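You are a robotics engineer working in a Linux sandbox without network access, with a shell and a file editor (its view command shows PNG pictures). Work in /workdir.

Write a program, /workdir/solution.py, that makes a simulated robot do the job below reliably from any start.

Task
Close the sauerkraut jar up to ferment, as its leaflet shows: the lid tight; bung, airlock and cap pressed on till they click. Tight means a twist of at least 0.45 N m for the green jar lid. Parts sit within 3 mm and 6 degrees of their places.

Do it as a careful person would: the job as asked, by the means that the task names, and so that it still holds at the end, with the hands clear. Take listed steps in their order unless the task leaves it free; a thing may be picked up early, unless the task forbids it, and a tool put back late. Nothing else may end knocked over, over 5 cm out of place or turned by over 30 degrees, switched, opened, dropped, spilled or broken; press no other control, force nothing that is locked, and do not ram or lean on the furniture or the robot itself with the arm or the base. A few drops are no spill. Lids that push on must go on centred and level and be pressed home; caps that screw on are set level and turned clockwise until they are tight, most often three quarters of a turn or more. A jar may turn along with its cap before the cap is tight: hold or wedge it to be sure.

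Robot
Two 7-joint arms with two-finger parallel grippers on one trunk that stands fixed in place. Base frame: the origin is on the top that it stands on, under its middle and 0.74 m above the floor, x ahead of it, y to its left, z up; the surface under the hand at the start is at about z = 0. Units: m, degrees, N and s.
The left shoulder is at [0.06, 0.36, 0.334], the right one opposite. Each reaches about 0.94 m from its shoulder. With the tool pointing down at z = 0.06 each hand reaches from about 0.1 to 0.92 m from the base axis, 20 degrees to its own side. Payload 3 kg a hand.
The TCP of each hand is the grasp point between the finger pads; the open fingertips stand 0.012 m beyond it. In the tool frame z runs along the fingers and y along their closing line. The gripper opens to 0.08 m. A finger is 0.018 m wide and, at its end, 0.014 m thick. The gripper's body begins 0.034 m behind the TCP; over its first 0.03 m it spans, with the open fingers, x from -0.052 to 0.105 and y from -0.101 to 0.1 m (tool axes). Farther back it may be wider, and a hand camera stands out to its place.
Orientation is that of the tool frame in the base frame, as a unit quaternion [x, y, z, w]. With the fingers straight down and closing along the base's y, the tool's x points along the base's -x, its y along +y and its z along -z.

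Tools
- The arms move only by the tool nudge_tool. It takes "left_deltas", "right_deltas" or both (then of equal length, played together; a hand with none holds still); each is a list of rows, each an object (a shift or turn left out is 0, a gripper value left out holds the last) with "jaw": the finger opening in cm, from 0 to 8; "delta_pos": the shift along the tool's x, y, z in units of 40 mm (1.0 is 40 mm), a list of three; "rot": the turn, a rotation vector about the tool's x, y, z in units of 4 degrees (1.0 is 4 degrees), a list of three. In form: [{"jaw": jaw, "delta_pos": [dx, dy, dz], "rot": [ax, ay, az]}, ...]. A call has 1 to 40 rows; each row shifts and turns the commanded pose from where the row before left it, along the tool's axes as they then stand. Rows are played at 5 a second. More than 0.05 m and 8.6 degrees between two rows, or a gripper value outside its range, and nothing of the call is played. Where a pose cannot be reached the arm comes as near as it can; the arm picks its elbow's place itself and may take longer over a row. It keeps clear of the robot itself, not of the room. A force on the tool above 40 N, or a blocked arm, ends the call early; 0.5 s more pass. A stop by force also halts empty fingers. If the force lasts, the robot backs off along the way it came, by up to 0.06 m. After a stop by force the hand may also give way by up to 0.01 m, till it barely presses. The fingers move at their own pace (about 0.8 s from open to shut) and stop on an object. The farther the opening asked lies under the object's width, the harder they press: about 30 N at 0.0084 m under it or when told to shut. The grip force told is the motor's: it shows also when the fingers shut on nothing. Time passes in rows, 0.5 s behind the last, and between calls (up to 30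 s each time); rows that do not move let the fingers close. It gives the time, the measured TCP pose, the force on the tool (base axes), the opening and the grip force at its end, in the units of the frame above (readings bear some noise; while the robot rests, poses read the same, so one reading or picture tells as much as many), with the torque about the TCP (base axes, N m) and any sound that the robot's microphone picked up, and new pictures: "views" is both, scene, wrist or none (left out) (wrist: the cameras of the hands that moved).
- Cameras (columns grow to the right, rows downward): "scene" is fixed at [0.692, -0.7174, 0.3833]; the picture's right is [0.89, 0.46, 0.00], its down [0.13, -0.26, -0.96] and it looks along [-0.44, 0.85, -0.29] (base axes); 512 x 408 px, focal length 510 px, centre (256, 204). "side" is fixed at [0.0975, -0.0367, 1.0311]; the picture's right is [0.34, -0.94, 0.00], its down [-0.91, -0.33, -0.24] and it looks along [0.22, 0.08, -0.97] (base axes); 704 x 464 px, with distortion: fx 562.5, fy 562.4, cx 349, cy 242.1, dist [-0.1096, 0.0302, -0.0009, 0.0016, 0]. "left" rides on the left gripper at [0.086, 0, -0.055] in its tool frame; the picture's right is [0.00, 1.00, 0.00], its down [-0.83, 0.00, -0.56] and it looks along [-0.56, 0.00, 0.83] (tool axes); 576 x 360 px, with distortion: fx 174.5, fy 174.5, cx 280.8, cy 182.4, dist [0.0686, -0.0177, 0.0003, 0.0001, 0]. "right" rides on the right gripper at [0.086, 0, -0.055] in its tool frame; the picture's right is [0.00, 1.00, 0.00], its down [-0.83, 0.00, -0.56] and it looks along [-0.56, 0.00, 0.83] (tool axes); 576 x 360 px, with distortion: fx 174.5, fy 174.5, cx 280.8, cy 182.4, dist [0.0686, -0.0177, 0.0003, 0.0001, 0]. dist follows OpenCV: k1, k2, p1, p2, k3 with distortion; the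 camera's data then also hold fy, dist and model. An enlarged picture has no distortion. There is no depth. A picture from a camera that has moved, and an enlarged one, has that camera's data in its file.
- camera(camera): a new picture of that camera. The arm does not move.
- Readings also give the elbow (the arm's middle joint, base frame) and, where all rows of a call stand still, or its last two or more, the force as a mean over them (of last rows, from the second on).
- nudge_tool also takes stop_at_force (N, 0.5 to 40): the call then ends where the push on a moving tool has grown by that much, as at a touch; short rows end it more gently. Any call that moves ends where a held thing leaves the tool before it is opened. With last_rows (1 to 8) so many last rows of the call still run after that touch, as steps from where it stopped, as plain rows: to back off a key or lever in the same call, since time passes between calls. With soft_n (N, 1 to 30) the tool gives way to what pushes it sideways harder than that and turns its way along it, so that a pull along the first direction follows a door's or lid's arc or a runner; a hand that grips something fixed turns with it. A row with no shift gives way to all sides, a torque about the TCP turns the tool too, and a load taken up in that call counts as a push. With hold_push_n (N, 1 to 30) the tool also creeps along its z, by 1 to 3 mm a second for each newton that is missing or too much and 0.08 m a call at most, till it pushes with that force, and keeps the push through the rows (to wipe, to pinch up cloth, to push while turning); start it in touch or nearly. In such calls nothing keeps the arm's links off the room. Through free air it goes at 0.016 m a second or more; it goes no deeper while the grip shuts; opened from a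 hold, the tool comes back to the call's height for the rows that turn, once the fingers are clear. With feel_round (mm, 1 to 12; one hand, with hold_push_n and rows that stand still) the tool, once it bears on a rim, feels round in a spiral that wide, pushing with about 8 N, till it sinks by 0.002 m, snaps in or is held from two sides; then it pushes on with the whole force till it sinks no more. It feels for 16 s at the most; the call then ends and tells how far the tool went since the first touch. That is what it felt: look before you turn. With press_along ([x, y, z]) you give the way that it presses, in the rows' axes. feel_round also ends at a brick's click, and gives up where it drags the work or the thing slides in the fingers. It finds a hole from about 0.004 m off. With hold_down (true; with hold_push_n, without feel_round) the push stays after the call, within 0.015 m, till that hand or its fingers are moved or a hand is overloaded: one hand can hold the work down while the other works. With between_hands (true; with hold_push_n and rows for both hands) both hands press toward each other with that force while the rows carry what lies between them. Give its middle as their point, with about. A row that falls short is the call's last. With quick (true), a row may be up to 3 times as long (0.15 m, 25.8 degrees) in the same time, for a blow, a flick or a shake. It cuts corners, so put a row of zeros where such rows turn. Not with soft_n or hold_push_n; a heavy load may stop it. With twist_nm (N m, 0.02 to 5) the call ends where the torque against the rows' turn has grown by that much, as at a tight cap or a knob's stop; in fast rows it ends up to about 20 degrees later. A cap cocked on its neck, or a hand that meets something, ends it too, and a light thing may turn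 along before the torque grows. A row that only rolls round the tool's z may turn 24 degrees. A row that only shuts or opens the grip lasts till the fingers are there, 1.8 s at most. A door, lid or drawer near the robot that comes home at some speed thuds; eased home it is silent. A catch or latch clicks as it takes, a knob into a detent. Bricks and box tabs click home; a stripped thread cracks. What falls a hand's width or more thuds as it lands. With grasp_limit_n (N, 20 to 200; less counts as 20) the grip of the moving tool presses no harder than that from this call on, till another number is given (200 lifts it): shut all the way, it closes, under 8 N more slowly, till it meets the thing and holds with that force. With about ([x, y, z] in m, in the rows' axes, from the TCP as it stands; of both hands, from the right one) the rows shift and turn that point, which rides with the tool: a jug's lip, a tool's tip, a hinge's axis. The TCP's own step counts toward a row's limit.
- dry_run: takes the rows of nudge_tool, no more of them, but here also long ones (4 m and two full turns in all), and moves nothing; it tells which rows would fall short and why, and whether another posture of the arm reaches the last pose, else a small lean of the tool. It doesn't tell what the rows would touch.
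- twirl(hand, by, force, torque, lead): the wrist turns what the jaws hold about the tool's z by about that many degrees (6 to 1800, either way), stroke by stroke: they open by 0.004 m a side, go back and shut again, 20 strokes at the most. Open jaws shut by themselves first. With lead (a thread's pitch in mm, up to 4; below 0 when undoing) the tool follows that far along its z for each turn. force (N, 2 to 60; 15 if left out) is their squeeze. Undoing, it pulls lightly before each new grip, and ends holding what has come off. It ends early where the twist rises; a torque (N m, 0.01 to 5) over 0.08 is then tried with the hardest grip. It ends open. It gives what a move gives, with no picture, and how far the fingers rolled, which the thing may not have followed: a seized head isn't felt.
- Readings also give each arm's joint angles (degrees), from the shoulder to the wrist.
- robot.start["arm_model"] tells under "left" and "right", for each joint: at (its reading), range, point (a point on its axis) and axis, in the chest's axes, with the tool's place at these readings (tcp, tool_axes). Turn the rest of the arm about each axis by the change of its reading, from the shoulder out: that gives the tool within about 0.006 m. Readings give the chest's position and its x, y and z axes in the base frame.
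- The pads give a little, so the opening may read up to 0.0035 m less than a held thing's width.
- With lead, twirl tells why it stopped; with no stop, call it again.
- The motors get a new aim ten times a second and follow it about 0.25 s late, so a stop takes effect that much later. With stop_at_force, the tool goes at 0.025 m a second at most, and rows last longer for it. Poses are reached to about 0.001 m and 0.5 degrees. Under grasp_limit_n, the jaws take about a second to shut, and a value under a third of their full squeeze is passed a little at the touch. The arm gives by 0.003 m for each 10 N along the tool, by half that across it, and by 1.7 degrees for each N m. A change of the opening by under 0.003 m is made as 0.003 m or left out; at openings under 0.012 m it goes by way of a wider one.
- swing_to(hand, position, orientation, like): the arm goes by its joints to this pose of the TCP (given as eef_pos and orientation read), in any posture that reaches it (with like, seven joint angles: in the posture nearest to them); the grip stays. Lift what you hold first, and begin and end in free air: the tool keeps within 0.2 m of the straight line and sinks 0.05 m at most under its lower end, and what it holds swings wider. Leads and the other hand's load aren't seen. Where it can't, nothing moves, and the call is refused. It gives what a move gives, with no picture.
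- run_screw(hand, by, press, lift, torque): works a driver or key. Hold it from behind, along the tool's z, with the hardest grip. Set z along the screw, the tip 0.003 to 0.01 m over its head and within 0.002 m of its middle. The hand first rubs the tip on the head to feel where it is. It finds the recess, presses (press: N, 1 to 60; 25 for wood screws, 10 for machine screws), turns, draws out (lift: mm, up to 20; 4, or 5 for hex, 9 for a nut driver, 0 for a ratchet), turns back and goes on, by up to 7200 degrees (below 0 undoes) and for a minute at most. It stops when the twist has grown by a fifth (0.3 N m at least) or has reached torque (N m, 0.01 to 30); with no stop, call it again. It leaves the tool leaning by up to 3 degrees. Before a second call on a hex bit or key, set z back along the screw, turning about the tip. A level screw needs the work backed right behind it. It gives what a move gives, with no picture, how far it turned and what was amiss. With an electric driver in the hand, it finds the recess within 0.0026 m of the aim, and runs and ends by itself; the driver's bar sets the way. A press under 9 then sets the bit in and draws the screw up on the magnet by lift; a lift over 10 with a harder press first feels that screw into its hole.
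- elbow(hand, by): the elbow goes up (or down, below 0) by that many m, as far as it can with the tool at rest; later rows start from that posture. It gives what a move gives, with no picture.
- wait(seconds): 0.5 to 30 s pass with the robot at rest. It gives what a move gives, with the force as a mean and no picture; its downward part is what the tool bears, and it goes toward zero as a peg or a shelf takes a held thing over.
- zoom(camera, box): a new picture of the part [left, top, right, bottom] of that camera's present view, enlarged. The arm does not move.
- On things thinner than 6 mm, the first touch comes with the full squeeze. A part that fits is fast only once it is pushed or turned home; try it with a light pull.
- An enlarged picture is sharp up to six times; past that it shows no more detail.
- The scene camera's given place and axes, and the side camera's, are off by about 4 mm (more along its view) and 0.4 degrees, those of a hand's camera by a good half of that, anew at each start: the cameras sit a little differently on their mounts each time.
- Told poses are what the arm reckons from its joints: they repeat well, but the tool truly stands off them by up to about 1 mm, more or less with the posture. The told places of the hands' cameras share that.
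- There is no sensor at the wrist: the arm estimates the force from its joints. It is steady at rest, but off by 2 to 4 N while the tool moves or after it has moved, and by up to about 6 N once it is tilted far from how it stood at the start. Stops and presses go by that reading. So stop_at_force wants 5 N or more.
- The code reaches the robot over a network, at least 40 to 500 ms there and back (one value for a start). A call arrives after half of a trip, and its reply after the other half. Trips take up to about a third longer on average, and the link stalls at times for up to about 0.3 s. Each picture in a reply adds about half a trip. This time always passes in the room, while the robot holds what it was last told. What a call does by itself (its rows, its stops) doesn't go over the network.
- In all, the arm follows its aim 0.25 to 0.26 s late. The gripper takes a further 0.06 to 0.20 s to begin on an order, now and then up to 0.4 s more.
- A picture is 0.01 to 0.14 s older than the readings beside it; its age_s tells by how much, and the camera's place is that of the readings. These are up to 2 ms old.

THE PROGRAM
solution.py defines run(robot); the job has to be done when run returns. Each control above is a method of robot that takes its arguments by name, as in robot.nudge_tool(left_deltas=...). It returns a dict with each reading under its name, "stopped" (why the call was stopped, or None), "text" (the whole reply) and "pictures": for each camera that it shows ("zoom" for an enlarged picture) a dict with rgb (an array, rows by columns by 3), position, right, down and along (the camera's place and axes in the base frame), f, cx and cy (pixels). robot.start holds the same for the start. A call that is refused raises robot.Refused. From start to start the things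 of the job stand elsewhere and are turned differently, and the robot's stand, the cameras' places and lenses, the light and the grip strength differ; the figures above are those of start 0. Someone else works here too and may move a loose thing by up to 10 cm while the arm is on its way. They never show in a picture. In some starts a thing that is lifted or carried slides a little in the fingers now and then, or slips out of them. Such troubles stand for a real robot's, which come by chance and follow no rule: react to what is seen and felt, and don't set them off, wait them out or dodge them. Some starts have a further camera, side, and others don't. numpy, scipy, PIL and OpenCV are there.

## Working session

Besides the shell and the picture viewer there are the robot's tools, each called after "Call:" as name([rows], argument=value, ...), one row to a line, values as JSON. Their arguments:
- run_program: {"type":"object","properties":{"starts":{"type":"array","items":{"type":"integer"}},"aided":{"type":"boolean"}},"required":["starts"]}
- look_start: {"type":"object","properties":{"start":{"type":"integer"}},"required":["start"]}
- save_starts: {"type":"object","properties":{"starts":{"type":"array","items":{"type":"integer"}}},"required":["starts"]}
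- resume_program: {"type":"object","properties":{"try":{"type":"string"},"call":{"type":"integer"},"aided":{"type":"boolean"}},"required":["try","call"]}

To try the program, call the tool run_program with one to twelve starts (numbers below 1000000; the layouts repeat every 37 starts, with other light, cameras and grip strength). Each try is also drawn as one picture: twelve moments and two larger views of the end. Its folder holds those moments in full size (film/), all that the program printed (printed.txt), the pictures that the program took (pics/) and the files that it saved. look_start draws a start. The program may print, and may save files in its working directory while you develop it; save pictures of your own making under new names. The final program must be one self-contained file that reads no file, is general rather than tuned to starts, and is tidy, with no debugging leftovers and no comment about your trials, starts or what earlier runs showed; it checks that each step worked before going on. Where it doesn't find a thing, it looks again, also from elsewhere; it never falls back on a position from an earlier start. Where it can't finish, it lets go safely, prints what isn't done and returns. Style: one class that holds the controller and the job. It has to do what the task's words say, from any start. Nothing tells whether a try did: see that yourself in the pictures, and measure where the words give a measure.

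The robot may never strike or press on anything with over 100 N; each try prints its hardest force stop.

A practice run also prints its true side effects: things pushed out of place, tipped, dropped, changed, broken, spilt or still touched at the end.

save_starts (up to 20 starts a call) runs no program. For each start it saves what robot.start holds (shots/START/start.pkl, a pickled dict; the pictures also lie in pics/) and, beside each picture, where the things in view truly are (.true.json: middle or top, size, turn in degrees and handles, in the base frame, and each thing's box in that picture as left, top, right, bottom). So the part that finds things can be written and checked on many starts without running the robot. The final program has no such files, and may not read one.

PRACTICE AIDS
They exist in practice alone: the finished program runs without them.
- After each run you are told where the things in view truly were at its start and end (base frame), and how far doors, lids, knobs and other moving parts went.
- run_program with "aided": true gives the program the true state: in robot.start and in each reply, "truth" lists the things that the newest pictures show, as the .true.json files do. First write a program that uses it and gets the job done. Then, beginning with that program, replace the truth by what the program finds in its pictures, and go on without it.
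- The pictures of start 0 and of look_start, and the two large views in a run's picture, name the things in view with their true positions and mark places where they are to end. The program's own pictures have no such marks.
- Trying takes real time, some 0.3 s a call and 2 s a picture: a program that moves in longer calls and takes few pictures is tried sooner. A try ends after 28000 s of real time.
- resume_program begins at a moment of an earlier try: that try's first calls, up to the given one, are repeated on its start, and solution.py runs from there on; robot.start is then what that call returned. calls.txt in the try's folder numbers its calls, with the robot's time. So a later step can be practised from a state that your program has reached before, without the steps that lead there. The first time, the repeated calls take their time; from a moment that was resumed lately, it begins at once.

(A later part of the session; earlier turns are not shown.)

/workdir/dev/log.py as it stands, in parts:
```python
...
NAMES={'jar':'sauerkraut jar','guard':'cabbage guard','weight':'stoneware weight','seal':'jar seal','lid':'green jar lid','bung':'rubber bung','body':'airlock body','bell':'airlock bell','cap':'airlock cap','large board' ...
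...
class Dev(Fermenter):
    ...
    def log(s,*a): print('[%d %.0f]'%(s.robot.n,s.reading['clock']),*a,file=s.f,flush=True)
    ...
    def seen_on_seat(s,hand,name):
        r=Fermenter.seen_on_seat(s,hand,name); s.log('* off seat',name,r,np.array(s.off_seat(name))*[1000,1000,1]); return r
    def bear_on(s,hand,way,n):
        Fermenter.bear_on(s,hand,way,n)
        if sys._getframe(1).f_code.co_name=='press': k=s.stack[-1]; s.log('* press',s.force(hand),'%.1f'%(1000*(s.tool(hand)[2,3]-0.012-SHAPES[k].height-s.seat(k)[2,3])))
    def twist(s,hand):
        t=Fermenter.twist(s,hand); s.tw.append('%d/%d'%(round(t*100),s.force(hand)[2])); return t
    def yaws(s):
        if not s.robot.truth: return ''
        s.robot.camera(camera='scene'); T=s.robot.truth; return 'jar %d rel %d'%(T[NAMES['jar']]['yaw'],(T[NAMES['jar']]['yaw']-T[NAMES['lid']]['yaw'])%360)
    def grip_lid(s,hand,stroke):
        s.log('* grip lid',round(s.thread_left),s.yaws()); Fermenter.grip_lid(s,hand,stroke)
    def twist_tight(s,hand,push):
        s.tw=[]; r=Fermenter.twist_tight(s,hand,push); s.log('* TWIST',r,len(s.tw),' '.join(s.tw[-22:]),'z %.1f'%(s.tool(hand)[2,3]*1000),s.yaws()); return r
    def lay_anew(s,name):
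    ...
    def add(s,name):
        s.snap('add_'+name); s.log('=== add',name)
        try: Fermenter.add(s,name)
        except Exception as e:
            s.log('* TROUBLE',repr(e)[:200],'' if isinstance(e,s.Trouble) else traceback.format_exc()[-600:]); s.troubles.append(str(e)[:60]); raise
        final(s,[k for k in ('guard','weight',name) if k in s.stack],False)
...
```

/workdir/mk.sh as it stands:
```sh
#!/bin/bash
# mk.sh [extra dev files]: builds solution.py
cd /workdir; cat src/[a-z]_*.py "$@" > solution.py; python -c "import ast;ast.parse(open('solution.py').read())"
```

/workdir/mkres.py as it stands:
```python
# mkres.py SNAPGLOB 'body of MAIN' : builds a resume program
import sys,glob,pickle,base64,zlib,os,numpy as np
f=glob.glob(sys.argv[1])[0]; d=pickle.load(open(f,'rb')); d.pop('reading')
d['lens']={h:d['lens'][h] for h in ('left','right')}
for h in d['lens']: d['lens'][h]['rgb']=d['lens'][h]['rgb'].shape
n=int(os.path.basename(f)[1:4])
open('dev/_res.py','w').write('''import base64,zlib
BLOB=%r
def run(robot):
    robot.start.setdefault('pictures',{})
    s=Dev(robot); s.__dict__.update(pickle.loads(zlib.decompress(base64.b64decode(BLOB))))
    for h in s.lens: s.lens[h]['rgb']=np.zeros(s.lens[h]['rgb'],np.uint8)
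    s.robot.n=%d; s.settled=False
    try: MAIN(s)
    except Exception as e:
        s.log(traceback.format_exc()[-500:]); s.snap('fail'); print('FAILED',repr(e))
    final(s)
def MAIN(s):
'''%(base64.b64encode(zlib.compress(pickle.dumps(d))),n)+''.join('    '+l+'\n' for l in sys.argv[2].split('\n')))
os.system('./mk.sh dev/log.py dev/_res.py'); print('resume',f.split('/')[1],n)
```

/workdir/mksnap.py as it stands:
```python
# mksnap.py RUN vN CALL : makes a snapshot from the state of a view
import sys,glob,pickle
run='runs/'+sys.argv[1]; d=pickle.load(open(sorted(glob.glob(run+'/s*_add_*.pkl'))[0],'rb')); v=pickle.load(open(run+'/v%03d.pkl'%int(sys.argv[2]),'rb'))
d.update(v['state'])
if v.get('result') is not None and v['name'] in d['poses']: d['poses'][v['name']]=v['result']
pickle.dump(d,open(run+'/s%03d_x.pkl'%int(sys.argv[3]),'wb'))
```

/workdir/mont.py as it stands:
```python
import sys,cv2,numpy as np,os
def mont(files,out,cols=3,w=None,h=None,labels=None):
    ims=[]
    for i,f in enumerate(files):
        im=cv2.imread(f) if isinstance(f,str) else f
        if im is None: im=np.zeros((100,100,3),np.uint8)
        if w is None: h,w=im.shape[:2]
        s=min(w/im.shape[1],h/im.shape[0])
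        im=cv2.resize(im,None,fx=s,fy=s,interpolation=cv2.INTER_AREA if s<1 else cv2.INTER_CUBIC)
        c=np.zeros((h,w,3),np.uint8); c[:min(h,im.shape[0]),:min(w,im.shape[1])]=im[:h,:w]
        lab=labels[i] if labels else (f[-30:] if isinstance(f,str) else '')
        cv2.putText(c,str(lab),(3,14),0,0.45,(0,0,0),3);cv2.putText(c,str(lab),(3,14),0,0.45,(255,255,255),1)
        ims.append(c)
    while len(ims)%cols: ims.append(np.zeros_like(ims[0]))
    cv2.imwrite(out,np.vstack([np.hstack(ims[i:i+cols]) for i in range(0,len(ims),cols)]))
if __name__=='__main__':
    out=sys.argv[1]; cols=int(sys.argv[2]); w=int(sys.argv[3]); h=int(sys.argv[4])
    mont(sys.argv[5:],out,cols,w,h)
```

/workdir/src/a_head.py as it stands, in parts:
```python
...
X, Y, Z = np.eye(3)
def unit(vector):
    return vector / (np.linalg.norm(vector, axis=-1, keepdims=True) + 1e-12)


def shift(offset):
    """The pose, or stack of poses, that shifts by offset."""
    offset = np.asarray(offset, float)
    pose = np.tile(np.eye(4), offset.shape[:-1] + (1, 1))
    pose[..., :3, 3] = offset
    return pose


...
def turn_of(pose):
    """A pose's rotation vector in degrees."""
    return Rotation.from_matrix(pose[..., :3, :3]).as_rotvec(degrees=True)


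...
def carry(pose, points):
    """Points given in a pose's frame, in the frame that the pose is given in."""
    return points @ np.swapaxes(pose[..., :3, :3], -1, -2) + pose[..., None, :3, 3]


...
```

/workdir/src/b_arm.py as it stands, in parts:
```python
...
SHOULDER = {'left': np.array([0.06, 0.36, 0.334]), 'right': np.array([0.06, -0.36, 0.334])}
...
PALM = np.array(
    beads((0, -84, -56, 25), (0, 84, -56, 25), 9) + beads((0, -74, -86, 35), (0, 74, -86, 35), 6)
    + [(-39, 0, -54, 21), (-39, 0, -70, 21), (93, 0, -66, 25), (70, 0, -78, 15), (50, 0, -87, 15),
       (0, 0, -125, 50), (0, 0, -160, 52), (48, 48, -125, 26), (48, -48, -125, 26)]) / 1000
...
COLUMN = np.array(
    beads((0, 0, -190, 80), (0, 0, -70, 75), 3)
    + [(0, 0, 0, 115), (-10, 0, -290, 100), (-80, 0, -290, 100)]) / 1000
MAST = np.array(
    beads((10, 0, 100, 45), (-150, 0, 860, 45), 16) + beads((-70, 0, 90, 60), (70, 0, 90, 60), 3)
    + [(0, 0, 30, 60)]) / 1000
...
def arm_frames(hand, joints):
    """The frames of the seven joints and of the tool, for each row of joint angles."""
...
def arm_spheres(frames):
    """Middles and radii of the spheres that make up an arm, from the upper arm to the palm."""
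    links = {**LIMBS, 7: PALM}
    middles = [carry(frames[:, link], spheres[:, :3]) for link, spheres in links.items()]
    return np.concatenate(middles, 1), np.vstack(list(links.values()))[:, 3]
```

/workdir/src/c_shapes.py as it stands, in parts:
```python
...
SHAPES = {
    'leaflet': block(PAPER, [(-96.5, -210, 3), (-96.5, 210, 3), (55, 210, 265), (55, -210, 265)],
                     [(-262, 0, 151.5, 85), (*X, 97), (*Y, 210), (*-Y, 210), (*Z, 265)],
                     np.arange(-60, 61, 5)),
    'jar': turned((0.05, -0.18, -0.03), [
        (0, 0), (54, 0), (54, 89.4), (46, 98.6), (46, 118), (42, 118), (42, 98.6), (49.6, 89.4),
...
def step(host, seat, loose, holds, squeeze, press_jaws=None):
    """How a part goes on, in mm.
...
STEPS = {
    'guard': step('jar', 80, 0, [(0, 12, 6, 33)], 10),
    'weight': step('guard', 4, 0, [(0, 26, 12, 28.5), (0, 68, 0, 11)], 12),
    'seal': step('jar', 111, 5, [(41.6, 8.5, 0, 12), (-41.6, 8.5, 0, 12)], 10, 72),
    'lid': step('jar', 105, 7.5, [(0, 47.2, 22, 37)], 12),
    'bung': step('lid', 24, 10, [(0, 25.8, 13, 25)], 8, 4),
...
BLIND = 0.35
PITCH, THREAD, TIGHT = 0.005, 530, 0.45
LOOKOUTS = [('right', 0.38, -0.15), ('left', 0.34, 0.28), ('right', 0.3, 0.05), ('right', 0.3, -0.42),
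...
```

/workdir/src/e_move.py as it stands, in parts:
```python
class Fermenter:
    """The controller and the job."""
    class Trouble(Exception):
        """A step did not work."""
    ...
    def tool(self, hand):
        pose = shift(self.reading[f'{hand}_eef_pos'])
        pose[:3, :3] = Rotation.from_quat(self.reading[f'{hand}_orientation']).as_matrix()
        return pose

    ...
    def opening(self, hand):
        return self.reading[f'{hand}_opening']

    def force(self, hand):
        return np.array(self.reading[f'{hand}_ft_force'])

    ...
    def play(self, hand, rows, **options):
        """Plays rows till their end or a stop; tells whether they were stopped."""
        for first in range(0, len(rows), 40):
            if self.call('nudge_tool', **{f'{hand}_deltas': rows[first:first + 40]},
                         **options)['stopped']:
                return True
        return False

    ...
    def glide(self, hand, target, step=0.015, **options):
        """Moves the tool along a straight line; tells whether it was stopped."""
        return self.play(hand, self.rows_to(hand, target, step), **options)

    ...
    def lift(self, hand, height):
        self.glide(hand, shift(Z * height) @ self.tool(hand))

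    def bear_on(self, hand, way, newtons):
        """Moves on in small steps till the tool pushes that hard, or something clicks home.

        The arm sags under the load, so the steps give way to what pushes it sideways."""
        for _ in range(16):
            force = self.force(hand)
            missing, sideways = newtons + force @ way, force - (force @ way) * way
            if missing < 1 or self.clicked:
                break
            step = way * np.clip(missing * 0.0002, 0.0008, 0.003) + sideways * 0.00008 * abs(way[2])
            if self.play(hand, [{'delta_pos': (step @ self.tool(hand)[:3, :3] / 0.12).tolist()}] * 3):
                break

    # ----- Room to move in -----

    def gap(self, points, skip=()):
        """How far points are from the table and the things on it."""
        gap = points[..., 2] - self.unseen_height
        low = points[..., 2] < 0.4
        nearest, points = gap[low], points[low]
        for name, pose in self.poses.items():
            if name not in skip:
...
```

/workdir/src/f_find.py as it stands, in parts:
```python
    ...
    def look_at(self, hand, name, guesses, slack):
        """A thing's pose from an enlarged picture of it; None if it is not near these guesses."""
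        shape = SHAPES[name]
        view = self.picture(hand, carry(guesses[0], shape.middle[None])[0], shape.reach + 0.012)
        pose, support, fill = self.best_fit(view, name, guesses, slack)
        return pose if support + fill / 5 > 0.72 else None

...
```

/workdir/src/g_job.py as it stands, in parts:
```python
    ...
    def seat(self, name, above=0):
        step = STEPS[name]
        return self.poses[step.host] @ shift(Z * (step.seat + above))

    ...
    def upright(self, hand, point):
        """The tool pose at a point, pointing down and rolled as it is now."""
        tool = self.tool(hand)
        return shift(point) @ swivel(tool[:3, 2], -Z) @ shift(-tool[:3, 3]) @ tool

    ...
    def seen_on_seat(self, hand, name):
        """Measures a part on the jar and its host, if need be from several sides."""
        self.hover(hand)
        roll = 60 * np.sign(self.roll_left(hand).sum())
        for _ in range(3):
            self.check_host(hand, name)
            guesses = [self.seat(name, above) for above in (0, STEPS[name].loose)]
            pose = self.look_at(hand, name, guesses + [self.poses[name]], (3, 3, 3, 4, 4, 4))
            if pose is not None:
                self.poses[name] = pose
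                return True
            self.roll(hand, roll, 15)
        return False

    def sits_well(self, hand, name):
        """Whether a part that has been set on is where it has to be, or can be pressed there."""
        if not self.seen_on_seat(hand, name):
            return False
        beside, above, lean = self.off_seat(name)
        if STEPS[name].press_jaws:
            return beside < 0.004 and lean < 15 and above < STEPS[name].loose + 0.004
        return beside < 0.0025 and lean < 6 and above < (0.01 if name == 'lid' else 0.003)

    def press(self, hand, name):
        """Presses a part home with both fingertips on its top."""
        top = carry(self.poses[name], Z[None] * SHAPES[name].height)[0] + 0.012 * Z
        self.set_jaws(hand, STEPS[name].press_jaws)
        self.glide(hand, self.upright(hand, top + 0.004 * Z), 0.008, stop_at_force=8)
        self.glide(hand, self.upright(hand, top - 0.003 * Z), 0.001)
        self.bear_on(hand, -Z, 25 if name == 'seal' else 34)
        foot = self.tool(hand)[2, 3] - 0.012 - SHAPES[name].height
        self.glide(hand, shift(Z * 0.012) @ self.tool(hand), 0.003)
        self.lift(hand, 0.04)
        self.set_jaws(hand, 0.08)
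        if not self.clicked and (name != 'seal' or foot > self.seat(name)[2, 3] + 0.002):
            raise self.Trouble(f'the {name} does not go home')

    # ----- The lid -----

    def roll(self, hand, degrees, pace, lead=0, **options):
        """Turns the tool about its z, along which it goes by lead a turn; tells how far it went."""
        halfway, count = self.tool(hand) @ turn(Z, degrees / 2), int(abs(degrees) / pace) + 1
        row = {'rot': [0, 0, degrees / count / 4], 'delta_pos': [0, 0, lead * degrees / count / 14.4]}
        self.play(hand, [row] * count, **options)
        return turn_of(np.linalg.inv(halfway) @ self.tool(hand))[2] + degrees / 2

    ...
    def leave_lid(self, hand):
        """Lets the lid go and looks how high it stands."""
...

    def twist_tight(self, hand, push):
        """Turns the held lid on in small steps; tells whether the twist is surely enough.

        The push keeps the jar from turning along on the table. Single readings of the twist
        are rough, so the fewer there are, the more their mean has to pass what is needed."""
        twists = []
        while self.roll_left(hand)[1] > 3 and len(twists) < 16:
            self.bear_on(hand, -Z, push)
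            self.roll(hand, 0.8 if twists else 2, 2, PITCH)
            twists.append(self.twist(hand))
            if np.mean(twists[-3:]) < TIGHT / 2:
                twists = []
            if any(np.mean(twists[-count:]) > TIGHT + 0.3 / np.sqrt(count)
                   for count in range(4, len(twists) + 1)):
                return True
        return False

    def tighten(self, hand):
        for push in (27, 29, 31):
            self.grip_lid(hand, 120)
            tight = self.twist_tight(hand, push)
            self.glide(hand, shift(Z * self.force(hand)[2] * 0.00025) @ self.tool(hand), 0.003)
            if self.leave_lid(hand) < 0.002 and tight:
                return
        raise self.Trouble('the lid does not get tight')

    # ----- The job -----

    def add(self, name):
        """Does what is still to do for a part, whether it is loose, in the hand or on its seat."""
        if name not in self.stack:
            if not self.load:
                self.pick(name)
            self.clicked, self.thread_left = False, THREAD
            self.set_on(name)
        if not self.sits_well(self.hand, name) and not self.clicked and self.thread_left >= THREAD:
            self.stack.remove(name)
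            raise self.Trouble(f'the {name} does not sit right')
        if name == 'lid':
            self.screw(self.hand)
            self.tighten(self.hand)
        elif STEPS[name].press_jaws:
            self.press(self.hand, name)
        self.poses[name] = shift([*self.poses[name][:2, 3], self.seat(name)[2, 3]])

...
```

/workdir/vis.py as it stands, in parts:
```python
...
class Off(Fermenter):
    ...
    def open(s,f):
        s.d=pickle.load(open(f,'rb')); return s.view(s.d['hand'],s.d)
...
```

```bash
cd /workdir; ./lg 049 130 | grep -v "stopped in" | cut -d' ' -f3-
```

```text
/workdir/runs/049_start1
* grip lid 0 jar 50 rel 318
low [ 0.8 -2.7  3.3] [0.42, 0.1, 0.01] jar 39 rel 338
[284.4  52.8 144.5]
push 12 0.0 lag -0.11 [-3.9  3.5 13.6] [0.09, 0.22, -0.05] [ 0.  -0.1  0. ] 
   0.8 lag -0.07 [-4.9  2.3 13.3] [0.31, -0.18, 0.31] [ 0.4  0.  -0.1] 
   1.6 lag -0.04 [-0.8  1.5  9.8] [0.59, 0.02, 0.38] [0.5 0.  0. ] 
   2.4 lag 0.14 [-1.2 -1.2 10.3] [0.56, -0.25, 0.43] [0.5 0.  0. ] 
   3.2 lag 0.22 [-1.   0.1 11.2] [0.39, -0.03, 0.38] [ 0.3  0.  -0.1] 
   4.0 lag 0.25 [-3.8  0.7 14.8] [0.22, -0.4, -0.02] [ 0.4 -0.1 -0.1] 
jar 36 rel 339
push 18 4.0 lag -0.11 [-4.2  2.6 18.4] [0.42, -0.42, -0.12] [ 0.3 -0.1 -0.2] 
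   4.8 lag 0.33 [-3.7  1.8 16.6] [0.32, -0.26, 0.15] [ 0.4 -0.1 -0.3] 
   5.6 lag 0.36 [-5.1  8.2 33.1] [0.53, -0.01, 0.36] [ 0.7 -0.4 -0.4] 
   6.4 lag 0.03 [ 1.4 -3.6 11.4] [0.46, 0.14, 0.37] [ 0.7 -0.5 -0.8] 
   7.2 lag 0.32 [-4.5  0.3 20.9] [0.26, -0.12, -0.05] [ 0.5 -0.6 -0.9] 
   8.0 lag 0.10 [-4.5  0.1 19.8] [0.39, -0.34, -0.21] [ 0.2 -0.6 -1. ] 
jar 32 rel 338
push 23 8.0 lag 0.10 [-8.5  8.6 33.2] [0.34, -0.22, 0.07] [ 0.1 -1.  -1.2] 
   8.8 lag 0.39 [-4.6  5.8 24.7] [0.08, 0.15, 0.48] [ 0.5 -1.1 -1.3] 
   9.6 lag 1.03 [-5.1  2.2 24.4] [0.29, -0.32, 0.54] [ 0.5 -0.9 -1. ] 
   10.4 lag 0.86 [-4.1  4.2 29.3] [0.41, -0.39, 0.11] [ 0.6 -0.9 -1.2] 
   11.2 lag 0.63 [-3.9  4.6 30.4] [0.49, -0.3, 0.27] [ 0.8 -1.2 -1.5] 
   12.0 lag 0.25 [ 1.8 -2.6 15.3] [-0.12, 0.69, 0.42] [ 0.7 -1.7 -1.9] 
jar 29 rel 339
push 27 12.0 lag -0.00 [-8.   3.8 35. ] [0.31, -0.54, -0.37] [ 0.8 -2.1 -2.2] 
   12.8 lag 0.80 [-0.2 -1.   0.2] [0.29, -0.12, 0.09] [ 0.6 -2.1 -2.3] STOP
jar 29 rel 339
FINAL weight [ 0 -1 98] t0 lid [  0   0 124] t0 bung [ 109 -282   13] t0 body [  76 -168   27] t90 bell [ -21 -150   27]
```

```bash
cd /workdir; cat > /tmp/m.txt <<'E'
h='left'; s.hand=h
s.grip_lid(h,160)
s.roll(h,18,4,PITCH); s.log('low',s.force(h),s.reading[h+'_torque'],s.yaws())
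t0=s.tool(h); cmd=0; s.log(t0[:3,3]*1000)
def rec(tag):
    s.log(tag,'%.1f lag %.2f'%(cmd,cmd-turn_of(np.linalg.inv(t0)@s.tool(h))[2]),s.force(h),s.reading[h+'_torque'],(s.tool(h)-t0)[:3,3]*1000,turn_of(s.tool(h)@np.linalg.inv(t0))[:2],'STOP' if s.reading['stopped'] else '')
home=unit((SHOULDER[h]-t0[:3,3])*[1,1,0])
def go(step,deg=0,n=2):
    return s.play(h,[{'delta_pos':(step@s.tool(h)[:3,:3]/0.04/n).tolist(),'rot':[0,0,deg/4/n]}]*n)
for i in range(7):
    f=s.force(h); d=np.clip((27-f[2])*0.0002,-0.001,0.002)
    go(d*(0.2*home-Z)+f*[1,1,0]*0.00007); rec('push')
for i in range(3):
    s.play(h,[{}]); rec('rest')
for i in range(22):
    f=s.force(h); d=np.clip((27-f[2])*0.00005,-0.001,0.002)
    go(d*(0.2*home-Z)+f*[1,1,0]*0.00004,0.8); cmd+=0.8; rec('  ')
    if s.reading['stopped']: break
s.log(s.yaws())
E
python mkres.py 'runs/046_start1/s181_x.pkl' "$(cat /tmp/m.txt)"
```

```text
resume 046_start1 181
```

Call:
resume_program(try="046_start1", call=181, aided=true)

```text
start 1: the program ran to its end; ended at 285 s after 36 calls; force stops 1, the hardest at 40 N; side effects: kraut lid is still touched; picture: runs/050_start1/film.png
truly, at the start (base frame, m): sauerkraut jar middle [0.284, 0.055, 0.059], turned 57.0 degrees; cabbage guard middle [0.196, 0.396, 0.027], turned 123.0 degrees; stoneware weight middle [0.227, 0.227, 0.024], turned -106.0 degrees; jar seal middle [0.318, 0.462, 0.011], turned -14.0 degrees; airlock bell middle [0.264, -0.099, 0.027], turned -46.0 degrees; green jar lid middle [0.369, 0.242, 0.028], turned -88.0 degrees; rubber bung middle [0.394, -0.231, 0.013], turned 81.0 degrees; airlock body middle [0.361, -0.117, 0.027], turned -62.0 degrees; airlock cap middle [0.221, -0.205, 0.013], turned 57.0 degrees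; fermenting jar leaflet middle [0.566, 0.097, 0.133], turned -93.0 degrees; airlock board middle [0.305, -0.14, 0.017], turned -90.0 degrees
truly, at the end (base frame, m): sauerkraut jar middle [0.285, 0.054, 0.059], turned 45.0 degrees; stoneware weight middle [0.285, 0.053, 0.098], turned -118.0 degrees; airlock bell middle [0.264, -0.099, 0.027], turned -46.0 degrees; green jar lid middle [0.285, 0.054, 0.123], turned 64.0 degrees; rubber bung middle [0.394, -0.231, 0.013], turned 81.0 degrees; airlock body middle [0.361, -0.117, 0.027], turned -62.0 degrees; airlock cap middle [0.221, -0.205, 0.013], turned 57.0 degrees; airlock board middle [0.305, -0.14, 0.017], turned -90.0 degrees; fermenting jar leaflet middle [0.566, 0.097, 0.133], turned -93.0 degrees; jar parts board middle [0.307, 0.3, 0.005], turned -88.0 degrees
```

```bash
cd /workdir; ./lg 050 130 | grep -v "stopped in" | cut -d' ' -f3-
```

```text
/workdir/runs/050_start1
* grip lid 0 jar 50 rel 318
low [-0.2  0.3  4.8] [0.36, 0.0, -0.01] jar 50 rel 336
[284.9  53.6 139.8]
push 0.0 lag 0.00 [-0.1 -1.2  9.6] [0.28, -0.01, 0.0] [0. 0. 0.] [ 0. -0.] 
push 0.0 lag 0.00 [-3.4  2.3 19.2] [0.4, -0.12, -0.07] [0.1 0.  0. ] [ 0. -0.] 
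push 0.0 lag 0.00 [-4.6  4.2 23.3] [0.41, -0.1, -0.04] [0.1 0.  0. ] [ 0. -0.] 
push 0.0 lag -0.11 [-0.9  2.6 25.2] [0.46, -0.08, -0.08] [0.1 0.  0. ] [-0.  -0.1] 
push 0.0 lag -0.11 [-0.9  2.8 25.1] [0.43, -0.1, -0.04] [0.1 0.  0. ] [-0.2 -0.2] 
push 0.0 lag -0.22 [-0.5  1.2 27.1] [0.28, -0.09, -0.05] [ 0.   0.  -0.1] [ 0.1 -0.3] 
push 0.0 lag -0.22 [-1.2  1.5 28. ] [0.32, -0.17, -0.07] [ 0.1  0.  -0.1] [ 0.1 -0.3] 
rest 0.0 lag -0.22 [-0.5  1.6 27.5] [0.31, -0.09, -0.07] [ 0.1  0.  -0.1] [ 0.1 -0.3] 
rest 0.0 lag -0.22 [-1.1  1.6 28.4] [0.29, -0.18, -0.12] [ 0.1  0.1 -0.4] [ 0.1 -0.3] 
rest 0.0 lag -0.22 [-1.2  1.7 28.4] [0.3, -0.17, -0.09] [ 0.1  0.1 -0.4] [ 0.1 -0.3] 
   0.8 lag -0.04 [-1.1  1.7 28.9] [0.31, -0.07, 0.13] [ 0.1  0.  -0.6] [ 0.  -0.5] 
   1.6 lag 0.07 [-0.8  1.8 26.7] [0.2, -0.08, 0.09] [ 0.1  0.  -0.6] [ 0.  -0.4] 
   2.4 lag 0.15 [-1.1  1.9 26.4] [-0.03, -0.12, 0.11] [ 0.1  0.  -0.6] [ 0.1 -0.3] 
   3.2 lag 0.14 [-0.7  0.  27.5] [0.46, 0.14, 0.41] [ 0.1  0.  -0.7] [ 0.1 -0.3] 
   4.0 lag 0.47 [-0.4 -0.3 23. ] [0.23, -0.01, 0.43] [ 0.1  0.  -0.7] [ 0.1 -0.3] 
   4.8 lag 0.77 [-0.7 -0.5 25.5] [0.45, 0.15, 0.45] [ 0.1  0.  -0.7] [ 0.1 -0.3] 
   5.6 lag 0.99 [-2.7  1.2 28.2] [0.28, 0.0, 0.61] [ 0.1  0.  -0.7] [ 0.1 -0.1] 
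   6.4 lag 1.31 [-1.8 -0.2 27.2] [0.58, 0.08, 0.77] [ 0.1  0.  -0.7] [ 0.1 -0.2] 
   7.2 lag 1.50 [-1.5 -0.7 25.9] [0.43, 0.18, 0.78] [ 0.2  0.  -0.7] [ 0.1 -0.2] 
   8.0 lag 1.24 [-2.8  0.3 28.4] [0.43, 0.22, 0.9] [ 0.2  0.2 -0.7] [ 0.1 -0.3] 
   8.8 lag 1.43 [-3.4  1.2 29.5] [0.43, 0.0, 0.71] [ 0.2  0.2 -0.7] [ 0.1 -0.3] 
   9.6 lag 0.92 [-1.3 -0.9 23.7] [0.36, 0.12, 0.63] [ 0.   0.3 -0.7] [ 0.1 -0.3] 
   10.4 lag 1.11 [-2.6  1.3 29.4] [0.41, 0.08, 0.78] [ 0.   0.3 -0.7] [ 0.1 -0.2] 
   11.2 lag 0.93 [-1.7 -0.4 24.9] [0.32, -0.01, 0.55] [-0.2  0.3 -0.7] [ 0.1 -0.2] 
   12.0 lag 1.04 [-1.6  1.1 28.2] [0.29, 0.01, 0.72] [-0.2  0.2 -0.7] [ 0.1 -0.3] 
   12.8 lag 1.33 [ 0.4 -1.4  1.1] [0.3, -0.17, 0.2] [ 0.   0.3 -0.7] [0.3 0. ] STOP
jar 45 rel 341
FINAL weight [ 0 -1 98] t0 lid [  0   0 123] t0 bung [ 109 -285   13] t0 body [  76 -171   27] t90 bell [ -21 -153   27]
```

```bash
cd /workdir; python - <<'E'
def sub(f,a,b):
    s=open(f).read(); assert s.count(a)==1,(f,a,s.count(a)); open(f,'w').write(s.replace(a,b))
f='src/e_move.py'
s=open(f).read()
a=s.index('    def bear_on(self'); b=s.index('    # ----- Room to move')
s=s[:a]+'''    def lean_on(self, hand, newtons, roll=0):
        """One small step toward a push of so many newtons straight down; tells if it was stopped.

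        The arm sags outward under the load, which would tip the jar. So the step leans toward
        the shoulder, and gives way to what pushes it sideways."""
        force, tool = self.force(hand), self.tool(hand)
        inward = unit((SHOULDER[hand] - tool[:3, 3]) * [1, 1, 0])
        depth = np.clip((newtons - force[2]) * 0.00015, -0.003, 0.0025)
        step = (depth * (0.2 * inward - Z) + force * [1, 1, 0] * 0.00006) @ tool[:3, :3]
        return self.play(hand, [{'delta_pos': (step / 0.08).tolist(), 'rot': [0, 0, roll / 8]}] * 2)

    def bear_on(self, hand, newtons):
        """Pushes down in small steps till the push is that hard, or something clicks home."""
        for _ in range(20):
            if self.clicked or self.force(hand)[2] > newtons - 2 or self.lean_on(hand, newtons):
                return

'''+s[b:]
open(f,'w').write(s)
f='src/g_job.py'
sub(f,"self.bear_on(hand, -Z, 25 if name == 'seal' else 34)","self.bear_on(hand, 27 if name == 'seal' else 35)")
s=open(f).read()
a=s.index('    def twist_tight(self'); b=s.index('    # ----- The job')
s=s[:a]+'''    def twist_tight(self, hand, push):
        """Turns the held lid on in small steps; tells whether the twist is surely enough.

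        The push keeps the jar from turning along on the table. Single readings of the twist
        are rough, so the fewer there are, the more their mean has to pass what is needed."""
        twists = []
        self.bear_on(hand, push)
        for _ in range(60):
            if len(twists) == 12 or self.lean_on(hand, push, 0.8 if twists else 1.6):
                break
            twists.append(self.twist(hand))
            if np.mean(twists[-3:]) < TIGHT / 2:
                twists = []
            if any(np.mean(twists[-count:]) > TIGHT + 0.3 / np.sqrt(count)
                   for count in range(2, len(twists) + 1)):
                return True
        return False

    def tighten(self, hand):
        for push in (26, 28, 30):
            self.grip_lid(hand, 120)
            tight = self.twist_tight(hand, push)
            self.glide(hand, shift(Z * self.force(hand)[2] * 0.00025) @ self.tool(hand), 0.003)
            if self.leave_lid(hand) < 0.002 and tight:
                return
        raise self.Trouble('the lid does not get tight')

'''+s[b:]
s=s.replace('''    # ----- The lid -----
''','''    def centre_bell(self, hand):
        """Draws the bell to the middle of the tube that it hangs on, with one fingertip on its top."""
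        for _ in range(4):
            middle = self.seat('bell', SHAPES['bell'].height)[:3, 3]
            off = (carry(self.poses['bell'], Z[None] * SHAPES['bell'].height)[0] - middle) * [1, 1, 0]
            if np.linalg.norm(off) < 0.0018:
                return
            off *= min(1, 0.004 / np.linalg.norm(off))
            touch = middle + off / 2 - self.tool(hand)[:3, :3] @ [0, self.opening(hand) / 2 + 0.007, 0.012]
            self.glide(hand, self.upright(hand, touch + 0.03 * Z))
            self.glide(hand, self.upright(hand, touch + 0.014 * Z), 0.004, stop_at_force=7)
            self.glide(hand, self.upright(hand, touch - 0.002 * Z), 0.0012, stop_at_force=5)
            if self.tool(hand)[2, 3] < touch[2] + 0.003:
                self.glide(hand, shift(Z * -0.001) @ self.tool(hand))
                self.glide(hand, shift(-off) @ self.tool(hand), 0.001)
            self.glide(hand, shift(Z * 0.015) @ self.tool(hand), 0.002)
            self.lift(hand, 0.04)
            if not self.seen_on_seat(hand, 'bell'):
                break
        raise self.Trouble('the bell does not hang in the middle')

    # ----- The lid -----
''')
s=s.replace('''        if STEPS[name].press_jaws:
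            return beside''','''        if name == 'bell':
            return above < 0.005
        if STEPS[name].press_jaws:
            return beside''')
s=s.replace('''        elif STEPS[name].press_jaws:
            self.press(self.hand, name)
''','''        elif name == 'bell':
            self.centre_bell(self.hand)
        elif STEPS[name].press_jaws:
            self.press(self.hand, name)
''')
s=s.replace('''            pose = self.look_at(hand, name, guesses + [self.poses[name]], (3, 3, 3, 4, 4, 4))
''','''            slack = (4, 4, 0.5, 4, 4, 4) if name == 'bell' else (3, 3, 3, 4, 4, 4)
            pose = self.look_at(hand, name, guesses + [self.poses[name]], slack)
''')
open(f,'w').write(s)
sub('src/c_shapes.py','0.005, 530, 0.45','0.005, 540, 0.45')
sub('dev/log.py','''    def bear_on(s,hand,way,n):
        Fermenter.bear_on(s,hand,way,n)''','''    def centre_bell(s,hand):
        s.log('* bell',*s.bell()); Fermenter.centre_bell(s,hand); s.log('* bell',*s.bell())
    def bell(s):
        T=s.robot.truth; o=(carry(s.poses['bell'],Z[None]*.035)[0]-s.seat('bell',.035)[:3,3])*1000
        return (o,'true',np.subtract(T[NAMES['bell']]['centre'],T[NAMES['body']]['centre'])*1000,T[NAMES['bell']]['tilt']) if T else (o,)
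    def bear_on(s,hand,n):
        Fermenter.bear_on(s,hand,n)''')
sub('dev/log.py',"s.tw.append('%d/%d'%(round(t*100),s.force(hand)[2]))","s.tw.append('%d/%d/%d'%(round(t*100),s.force(hand)[2],np.hypot(*s.force(hand)[:2])))")
sub('dev/log.py',"s.tw[-22:]","s.tw[-12:]")
E
python mksnap.py 046_start3 71 355; cat > /tmp/m.txt <<'E'
s.hand='right'
s.add('bell')
s.add('cap')
E
python mkres.py 'runs/046_start3/s355_x.pkl' "$(cat /tmp/m.txt)"
```

```text
resume 046_start3 355
```

Call:
resume_program(try="046_start3", call=355, aided=true)

```text
start 3: the program ran to its end; ended at 532 s after 52 calls; force stops 1, the hardest at 71 N; side effects: none; picture: runs/051_start3/film.png
truly, at the start (base frame, m): sauerkraut jar middle [0.411, -0.015, 0.059], turned 161.0 degrees; cabbage guard middle [0.384, 0.36, 0.025], turned 83.0 degrees; stoneware weight middle [0.234, 0.184, 0.022], turned 102.0 degrees; jar seal middle [0.515, 0.379, 0.011], turned -23.0 degrees; airlock bell middle [0.316, -0.283, 0.018], turned -165.0 degrees; green jar lid middle [0.438, 0.176, 0.028], turned -4.0 degrees; rubber bung middle [0.292, -0.215, 0.022], turned 138.0 degrees; airlock body middle [0.292, -0.086, 0.021], turned 132.0 degrees; airlock cap middle [0.401, -0.129, 0.016], turned 103.0 degrees; fermenting jar leaflet middle [0.622, -0.087, 0.133], turned -95.0 degrees; jar parts board middle [0.368, 0.225, 0.005], turned -90.0 degrees; airlock board middle [0.355, -0.19, 0.017], turned -90.0 degrees
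truly, at the end (base frame, m): sauerkraut jar middle [0.411, -0.015, 0.059], turned 138.0 degrees; cabbage guard middle [0.41, -0.015, 0.097], turned -27.0 degrees; stoneware weight middle [0.41, -0.015, 0.098], turned -5.0 degrees; jar seal middle [0.41, -0.016, 0.117], turned -139.0 degrees; airlock bell middle [0.41, -0.016, 0.182], turned 7.0 degrees; green jar lid middle [0.411, -0.015, 0.123], turned 123.0 degrees; rubber bung middle [0.411, -0.015, 0.141], turned -81.0 degrees; airlock body middle [0.411, -0.015, 0.172], turned 147.0 degrees; airlock cap middle [0.411, -0.015, 0.207], turned 113.0 degrees; fermenting jar leaflet middle [0.622, -0.087, 0.133], turned -95.0 degrees; airlock board middle [0.355, -0.19, 0.017], turned -90.0 degrees; jar parts board middle [0.368, 0.225, 0.005], turned -90.0 degrees
```

```bash
cd /workdir; ./lg 051 200 
```

```text
/workdir/runs/051_start3
[355 466] === add bell
[358 468] v0 check_host body OK sup 0.74 fill 0.60 at [409.6 -15.6 172.8] tilt 0.4 err [-1.4 -0.6  0.8] 0 0.1s
[359 468] v1 seen_on_seat bell OK sup 0.81 fill 0.60 at [407.  -14.4 182. ] tilt 6.4 err [-1.  -0.4 -0. ] 6 0.1s
[359 468] * off seat bell True [ 1.1 -0.7  6.1]
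[359 468] * bell [-4.4  1.5 -0.9] true [-3.  1. 10.] 6
[362 474]     right {'stop_at_force': 5} stopped in row 14  F F [-2.8  2.3  1. ] T [-0.19, -0.25, -0.05] at [453.5 -22.9 211.4]
[369 482] v2 check_host body OK sup 0.73 fill 0.60 at [409.9 -16.3 172.8] tilt 0.3 err [-1.1 -1.3  0.8] 0 0.1s
[370 482] v3 seen_on_seat bell OK sup 0.74 fill 0.60 at [408.9 -16.7 182.5] tilt 0.4 err [-1.1 -0.7  0.5] 0 0.1s
[370 482] * off seat bell True [ 1.1 -0.3  0.1]
[370 482] * bell [-1.  -0.4 -0.3] true [-1. -1. 10.] 0
[370 482] now guard [-1  0 97] t0 weight [-1  0 98] t0 bell [ -1  -1 182] t0
[370 482] === add cap
[374 486] v4 inspect cap OK sup 0.97 fill 0.86 at [ 400.  -129.5   16.1] tilt 0.3 err [-1.  -0.5  0.1] 0 0.9s
[374 486] take cap right tcp [ 0.  0. 14.] tilt 0 open 0.054000000000000006 [ 17.5   7.3  15.3 154.2  -6.5  18.6 -14. ]
[377 492] v5 take cap OK sup 0.96 fill 0.81 at [ 399.9 -129.    16. ] tilt 0.2 err [-1.1  0.   0. ] 0 0.1s
[382 502] held 0.041 18.7
[386 506] v6 check_load cap OK sup 0.99 fill 0.60 at [409.7 -16.4 245.5] tilt 0.1 err [-1.3 -0.4  0.5] 0 0.4s
[386 506]   in hand moved [-0.3  0.8  0.3] [ 0.2 -0.3  0. ]
[387 506] v7 check_host body OK sup 0.74 fill 0.60 at [409.7 -15.8 172.7] tilt 0.2 err [-1.3 -0.8  0.7] 0 0.1s
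[390 513]     right {'stop_at_force': 6} stopped in row 9  F F [ 1.   0.7 -1.6] T [0.0, 0.05, 0.06] at [410.6 -15.5 215.8]
[390 513] * let go [1.  0.3 0.2]
[396 519] v8 check_host body OK sup 0.92 fill 0.60 at [409.4 -16.3 173.7] tilt 0.5 err [-1.6 -1.3  1.7] 0 0.1s
[397 519] v9 seen_on_seat cap OK sup 0.94 fill 0.60 at [409.7 -15.5 208.3] tilt 0.1 err [-1.3 -0.5  0.3] 0 0.2s
[397 519] * off seat cap True [ 1.1 -0.3  0.5]
[403 528]     right {}  ['heard: snap'] F [-2.1 -1.7 18. ] T [-0.11, 0.0, -0.03] at [409.6 -15.2 225.6]
[403 528] * press [-2.1 -1.7 18. ] -1.6
[406 532] now guard [-1  0 97] t0 weight [-1  0 98] t0 cap [  0   0 207] t0
[407 532] FINAL guard [-1  0 97] t0 weight [-1  0 98] t0 seal [ -1  -1 117] t0 lid [  0   0 123] t0 bung [  0   0 141] t0 body [  0   0 172] t0 bell [ -1  -1 182] t0 cap [  0   0 207] t0
```

```bash
cd /workdir; cat > /tmp/t.py <<'E'
exec(open('vis.py').read())
import re
def parts(hand,q):
    fr=arm_frames(hand,np.array(q)); m,r=arm_spheres(fr); m=m[0]
    def btw(mm,rr,S):
        g=cdist(mm,S[:,:3])-S[:,3]-rr[:,None]; i=np.unravel_index(g.argmin(),g.shape); return round(g.min()*1000),int(i[0]),int(i[1])
    up=np.c_[m[:3],r[:3]]
    return btw(m[3:],r[3:],COLUMN+[*SHOULDER[hand],0]),btw(m,r,MAST),btw(m[-len(PALM):],r[-len(PALM):],up),btw(m[10:13],r[10:13],up)
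acc=[]
for f in glob.glob('runs/0[2-5]*/swings.txt'):
    for l in open(f):
        h=l.split()[1]; q=np.array(re.findall(r'\[([^\]]*)\]',l)[1].split(),float); acc.append((parts(h,q),h,q))
print(len(acc))
for k in range(4):
    print('accepted, closest',k)
    for p,h,q in sorted(acc,key=lambda a:a[0][k][0])[:7]: print(' ',p,h,q)
print('refused')
seen=set()
for f in glob.glob('runs/046*/log.txt'):
    for l in open(f):
        if 'refused swing' in l:
            h=l.split()[4]; q=np.array(re.findall(r'\[([^\]]*)\]',l)[1].split(),float)
            if tuple(q) not in seen: seen.add(tuple(q)); print(' ',parts(h,q),h,q,l.split(']')[-1][:25].strip())
E
python /tmp/t.py
```

```text
622
accepted, closest 0
  ((25, 5, 3), (267, 0, 7), (238, 21, 0), (173, 1, 0)) right [  47.3   -0.8  -48.9  162.9 -100.8    9.5  -72.2]
  ((28, 5, 3), (71, 9, 3), (176, 21, 0), (112, 1, 0)) left [ 73.6   1.9   0.  165.5 125.2 -15.4 -51.8]
  ((30, 8, 3), (234, 13, 18), (163, 21, 0), (104, 1, 0)) right [  70.5    8.1  -71.1  160.8 -155.4  -18.5  -24.7]
  ((35, 5, 3), (110, 13, 18), (274, 23, 0), (184, 0, 0)) left [  64.2   -6.   -12.7  161.6   72.1   26.8 -107. ]
  ((36, 5, 3), (258, 4, 10), (268, 21, 0), (162, 0, 0)) left [-10.1  -5.7  11.5 167.7  36.9  21.1 -31.9]
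  ((37, 5, 3), (259, 4, 10), (268, 21, 0), (162, 0, 0)) left [-10.4  -5.5  11.7 167.5  37.4  21.3 -32.4]
  ((40, 5, 3), (272, 0, 7), (275, 21, 0), (173, 0, 0)) right [  33.4   -9.5  -35.9  164.5  -47.7   36.6 -118.1]
accepted, closest 1
  ((110, 8, 3), (29, 30, 18), (211, 21, 0), (157, 1, 0)) right [ 72.8   4.    9.7 149.2 134.7 -24.  -43.7]
  ((65, 10, 0), (33, 30, 18), (191, 21, 0), (137, 1, 0)) right [ 74.4  13.    0.5 153.1 143.5 -22.8 -35.4]
  ((133, 8, 3), (37, 30, 18), (257, 21, 0), (189, 1, 0)) right [ 64.4   6.    8.4 149.  118.   -2.8 -37.7]
  ((71, 4, 3), (67, 21, 18), (283, 22, 0), (188, 0, 0)) right [ 71.1  -0.5 -18.9 160.4 -36.4  34.3   9.7]
  ((28, 5, 3), (71, 9, 3), (176, 21, 0), (112, 1, 0)) left [ 73.6   1.9   0.  165.5 125.2 -15.4 -51.8]
  ((82, 3, 3), (77, 21, 18), (264, 22, 0), (173, 0, 0)) right [ 21.8  -8.   32.4 164.6  -0.8  31.1 -25.9]
  ((145, 0, 3), (78, 21, 18), (403, 22, 0), (314, 0, 1)) right [ 55.7  25.5  18.  123.3 -38.   33.9 -31.6]
accepted, closest 2
  ((30, 8, 3), (234, 13, 18), (163, 21, 0), (104, 1, 0)) right [  70.5    8.1  -71.1  160.8 -155.4  -18.5  -24.7]
  ((28, 5, 3), (71, 9, 3), (176, 21, 0), (112, 1, 0)) left [ 73.6   1.9   0.  165.5 125.2 -15.4 -51.8]
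  ((52, 10, 3), (266, 0, 6), (180, 0, 0), (186, 0, 0)) left [  12.9  -42.3  -24.8  160.9  -10.9   83.9 -109.4]
  ((47, 27, 3), (267, 0, 7), (180, 17, 0), (182, 0, 0)) left [ 10.4   3.5 -19.9 162.1  -2.8  74.4  -2.4]
  ((52, 10, 3), (266, 0, 6), (180, 0, 0), (186, 0, 0)) left [  13.   -42.2  -24.7  160.9  -10.7   83.8 -109.6]
  ((58, 25, 3), (251, 21, 18), (188, 15, 0), (198, 0, 0)) left [ -20.8   -0.1   30.8  157.7  -10.9   98.5 -155.4]
  ((83, 10, 0), (234, 30, 18), (191, 21, 0), (142, 1, 0)) right [-39.8  16.4  65.7 151.  145.6 -26.7 -36.8]
accepted, closest 3
  ((30, 8, 3), (234, 13, 18), (163, 21, 0), (104, 1, 0)) right [  70.5    8.1  -71.1  160.8 -155.4  -18.5  -24.7]
  ((28, 5, 3), (71, 9, 3), (176, 21, 0), (112, 1, 0)) left [ 73.6   1.9   0.  165.5 125.2 -15.4 -51.8]
  ((65, 10, 0), (33, 30, 18), (191, 21, 0), (137, 1, 0)) right [ 74.4  13.    0.5 153.1 143.5 -22.8 -35.4]
  ((83, 10, 0), (234, 30, 18), (191, 21, 0), (142, 1, 0)) right [-39.8  16.4  65.7 151.  145.6 -26.7 -36.8]
  ((94, 8, 3), (270, 0, 6), (191, 21, 0), (143, 1, 0)) left [  12.2   12.4  -37.1  150.8 -145.8  -27.4  -45.2]
  ((84, 10, 0), (151, 30, 18), (194, 21, 0), (145, 1, 0)) right [-22.4  16.8  63.9 150.5 144.4 -26.2 -47.5]
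  ((51, 25, 3), (274, 0, 6), (206, 16, 0), (153, 0, 0)) left [  19.1  -40.3  -42.5  170.1  -19.2   79.5 -157.7]
refused
  ((145, 1, 3), (243, 3, 10), (360, 21, 0), (280, 0, 0)) right [ 16.1   5.8  15.6 134.4  67.7   2.8 -48.8] it found no way there; n
  ((145, 0, 3), (228, 3, 10), (353, 21, 0), (276, 0, 0)) right [-10.4  -0.9  42.5 135.5  80.3  12.6 -36.4] it found no way there; n
  ((57, 7, 3), (165, 21, 18), (239, 21, 0), (155, 0, 0)) left [  89.8  -51.5  -85.5  169.7  -53.9   74.  -140. ] it found no way there; n
  ((56, 7, 3), (166, 21, 18), (240, 21, 0), (154, 0, 0)) left [  89.2  -48.9  -84.   169.9  -51.9   72.1 -141.2] it found no way there; n
  ((62, 7, 3), (189, 21, 18), (215, 9, 0), (158, 0, 0)) left [  81.3  -78.1  -94.9  168.8  -65.    89.7 -116. ] it found no way there; n
  ((64, 7, 3), (220, 21, 18), (221, 9, 0), (159, 0, 0)) left [  76.4  -69.   -85.6  168.5  -56.7   85.7 -123.7] it found no way there; n
  ((65, 7, 3), (158, 21, 18), (214, 16, 0), (160, 0, 0)) left [  99.7  -76.6  -90.4  168.3  -71.   101.6 -146. ] it found no way there; n
  ((67, 7, 3), (185, 21, 18), (213, 16, 0), (161, 0, 0)) left [  92.6  -68.2  -81.6  167.9  -62.5   96.6 -150.1] it found no way there; n
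  ((60, 7, 3), (164, 21, 18), (239, 21, 0), (156, 0, 0)) left [ -88.8   54.2   93.6  169.2  -55.9   77.  -140. ] it found no way there; n
  ((75, 7, 3), (174, 21, 18), (237, 16, 0), (166, 0, 0)) left [ -83.4   47.6   91.6  166.5  -52.2   80.7 -145.3] it found no way there; n
  ((49, 18, 0), (242, 21, 18), (185, 15, 0), (196, 0, 0)) left [ -29.8    8.5   39.   158.1  -15.6   99.7 -152.2] it found no way there; n
  ((27, 18, 0), (230, 27, 18), (183, 15, 0), (195, 0, 0)) left [ -37.7   17.3   45.9  158.4  -20.6  101.2 -148.7] it found no way there; n
  ((53, 18, 0), (244, 21, 18), (185, 15, 0), (197, 0, 0)) left [ -28.1    7.3   37.3  158.   -15.    99.7 -152.5] it found no way there; n
  ((69, 7, 3), (124, 28, 18), (255, 9, 0), (162, 0, 0)) left [-65.   37.8  93.2 167.6 -70.8  39.8 -62. ] it found no way there; n
  ((83, 3, 3), (139, 28, 18), (261, 9, 0), (174, 0, 0)) left [-60.3  34.   90.2 164.3 -64.7  43.1 -70.7] it found no way there; n
  ((145, 1, 3), (126, 30, 3), (334, 21, 0), (248, 0, 0)) right [ 57.8  -4.9  11.  143.6  80.5  28.9 -41.5] it found no way there; n
```

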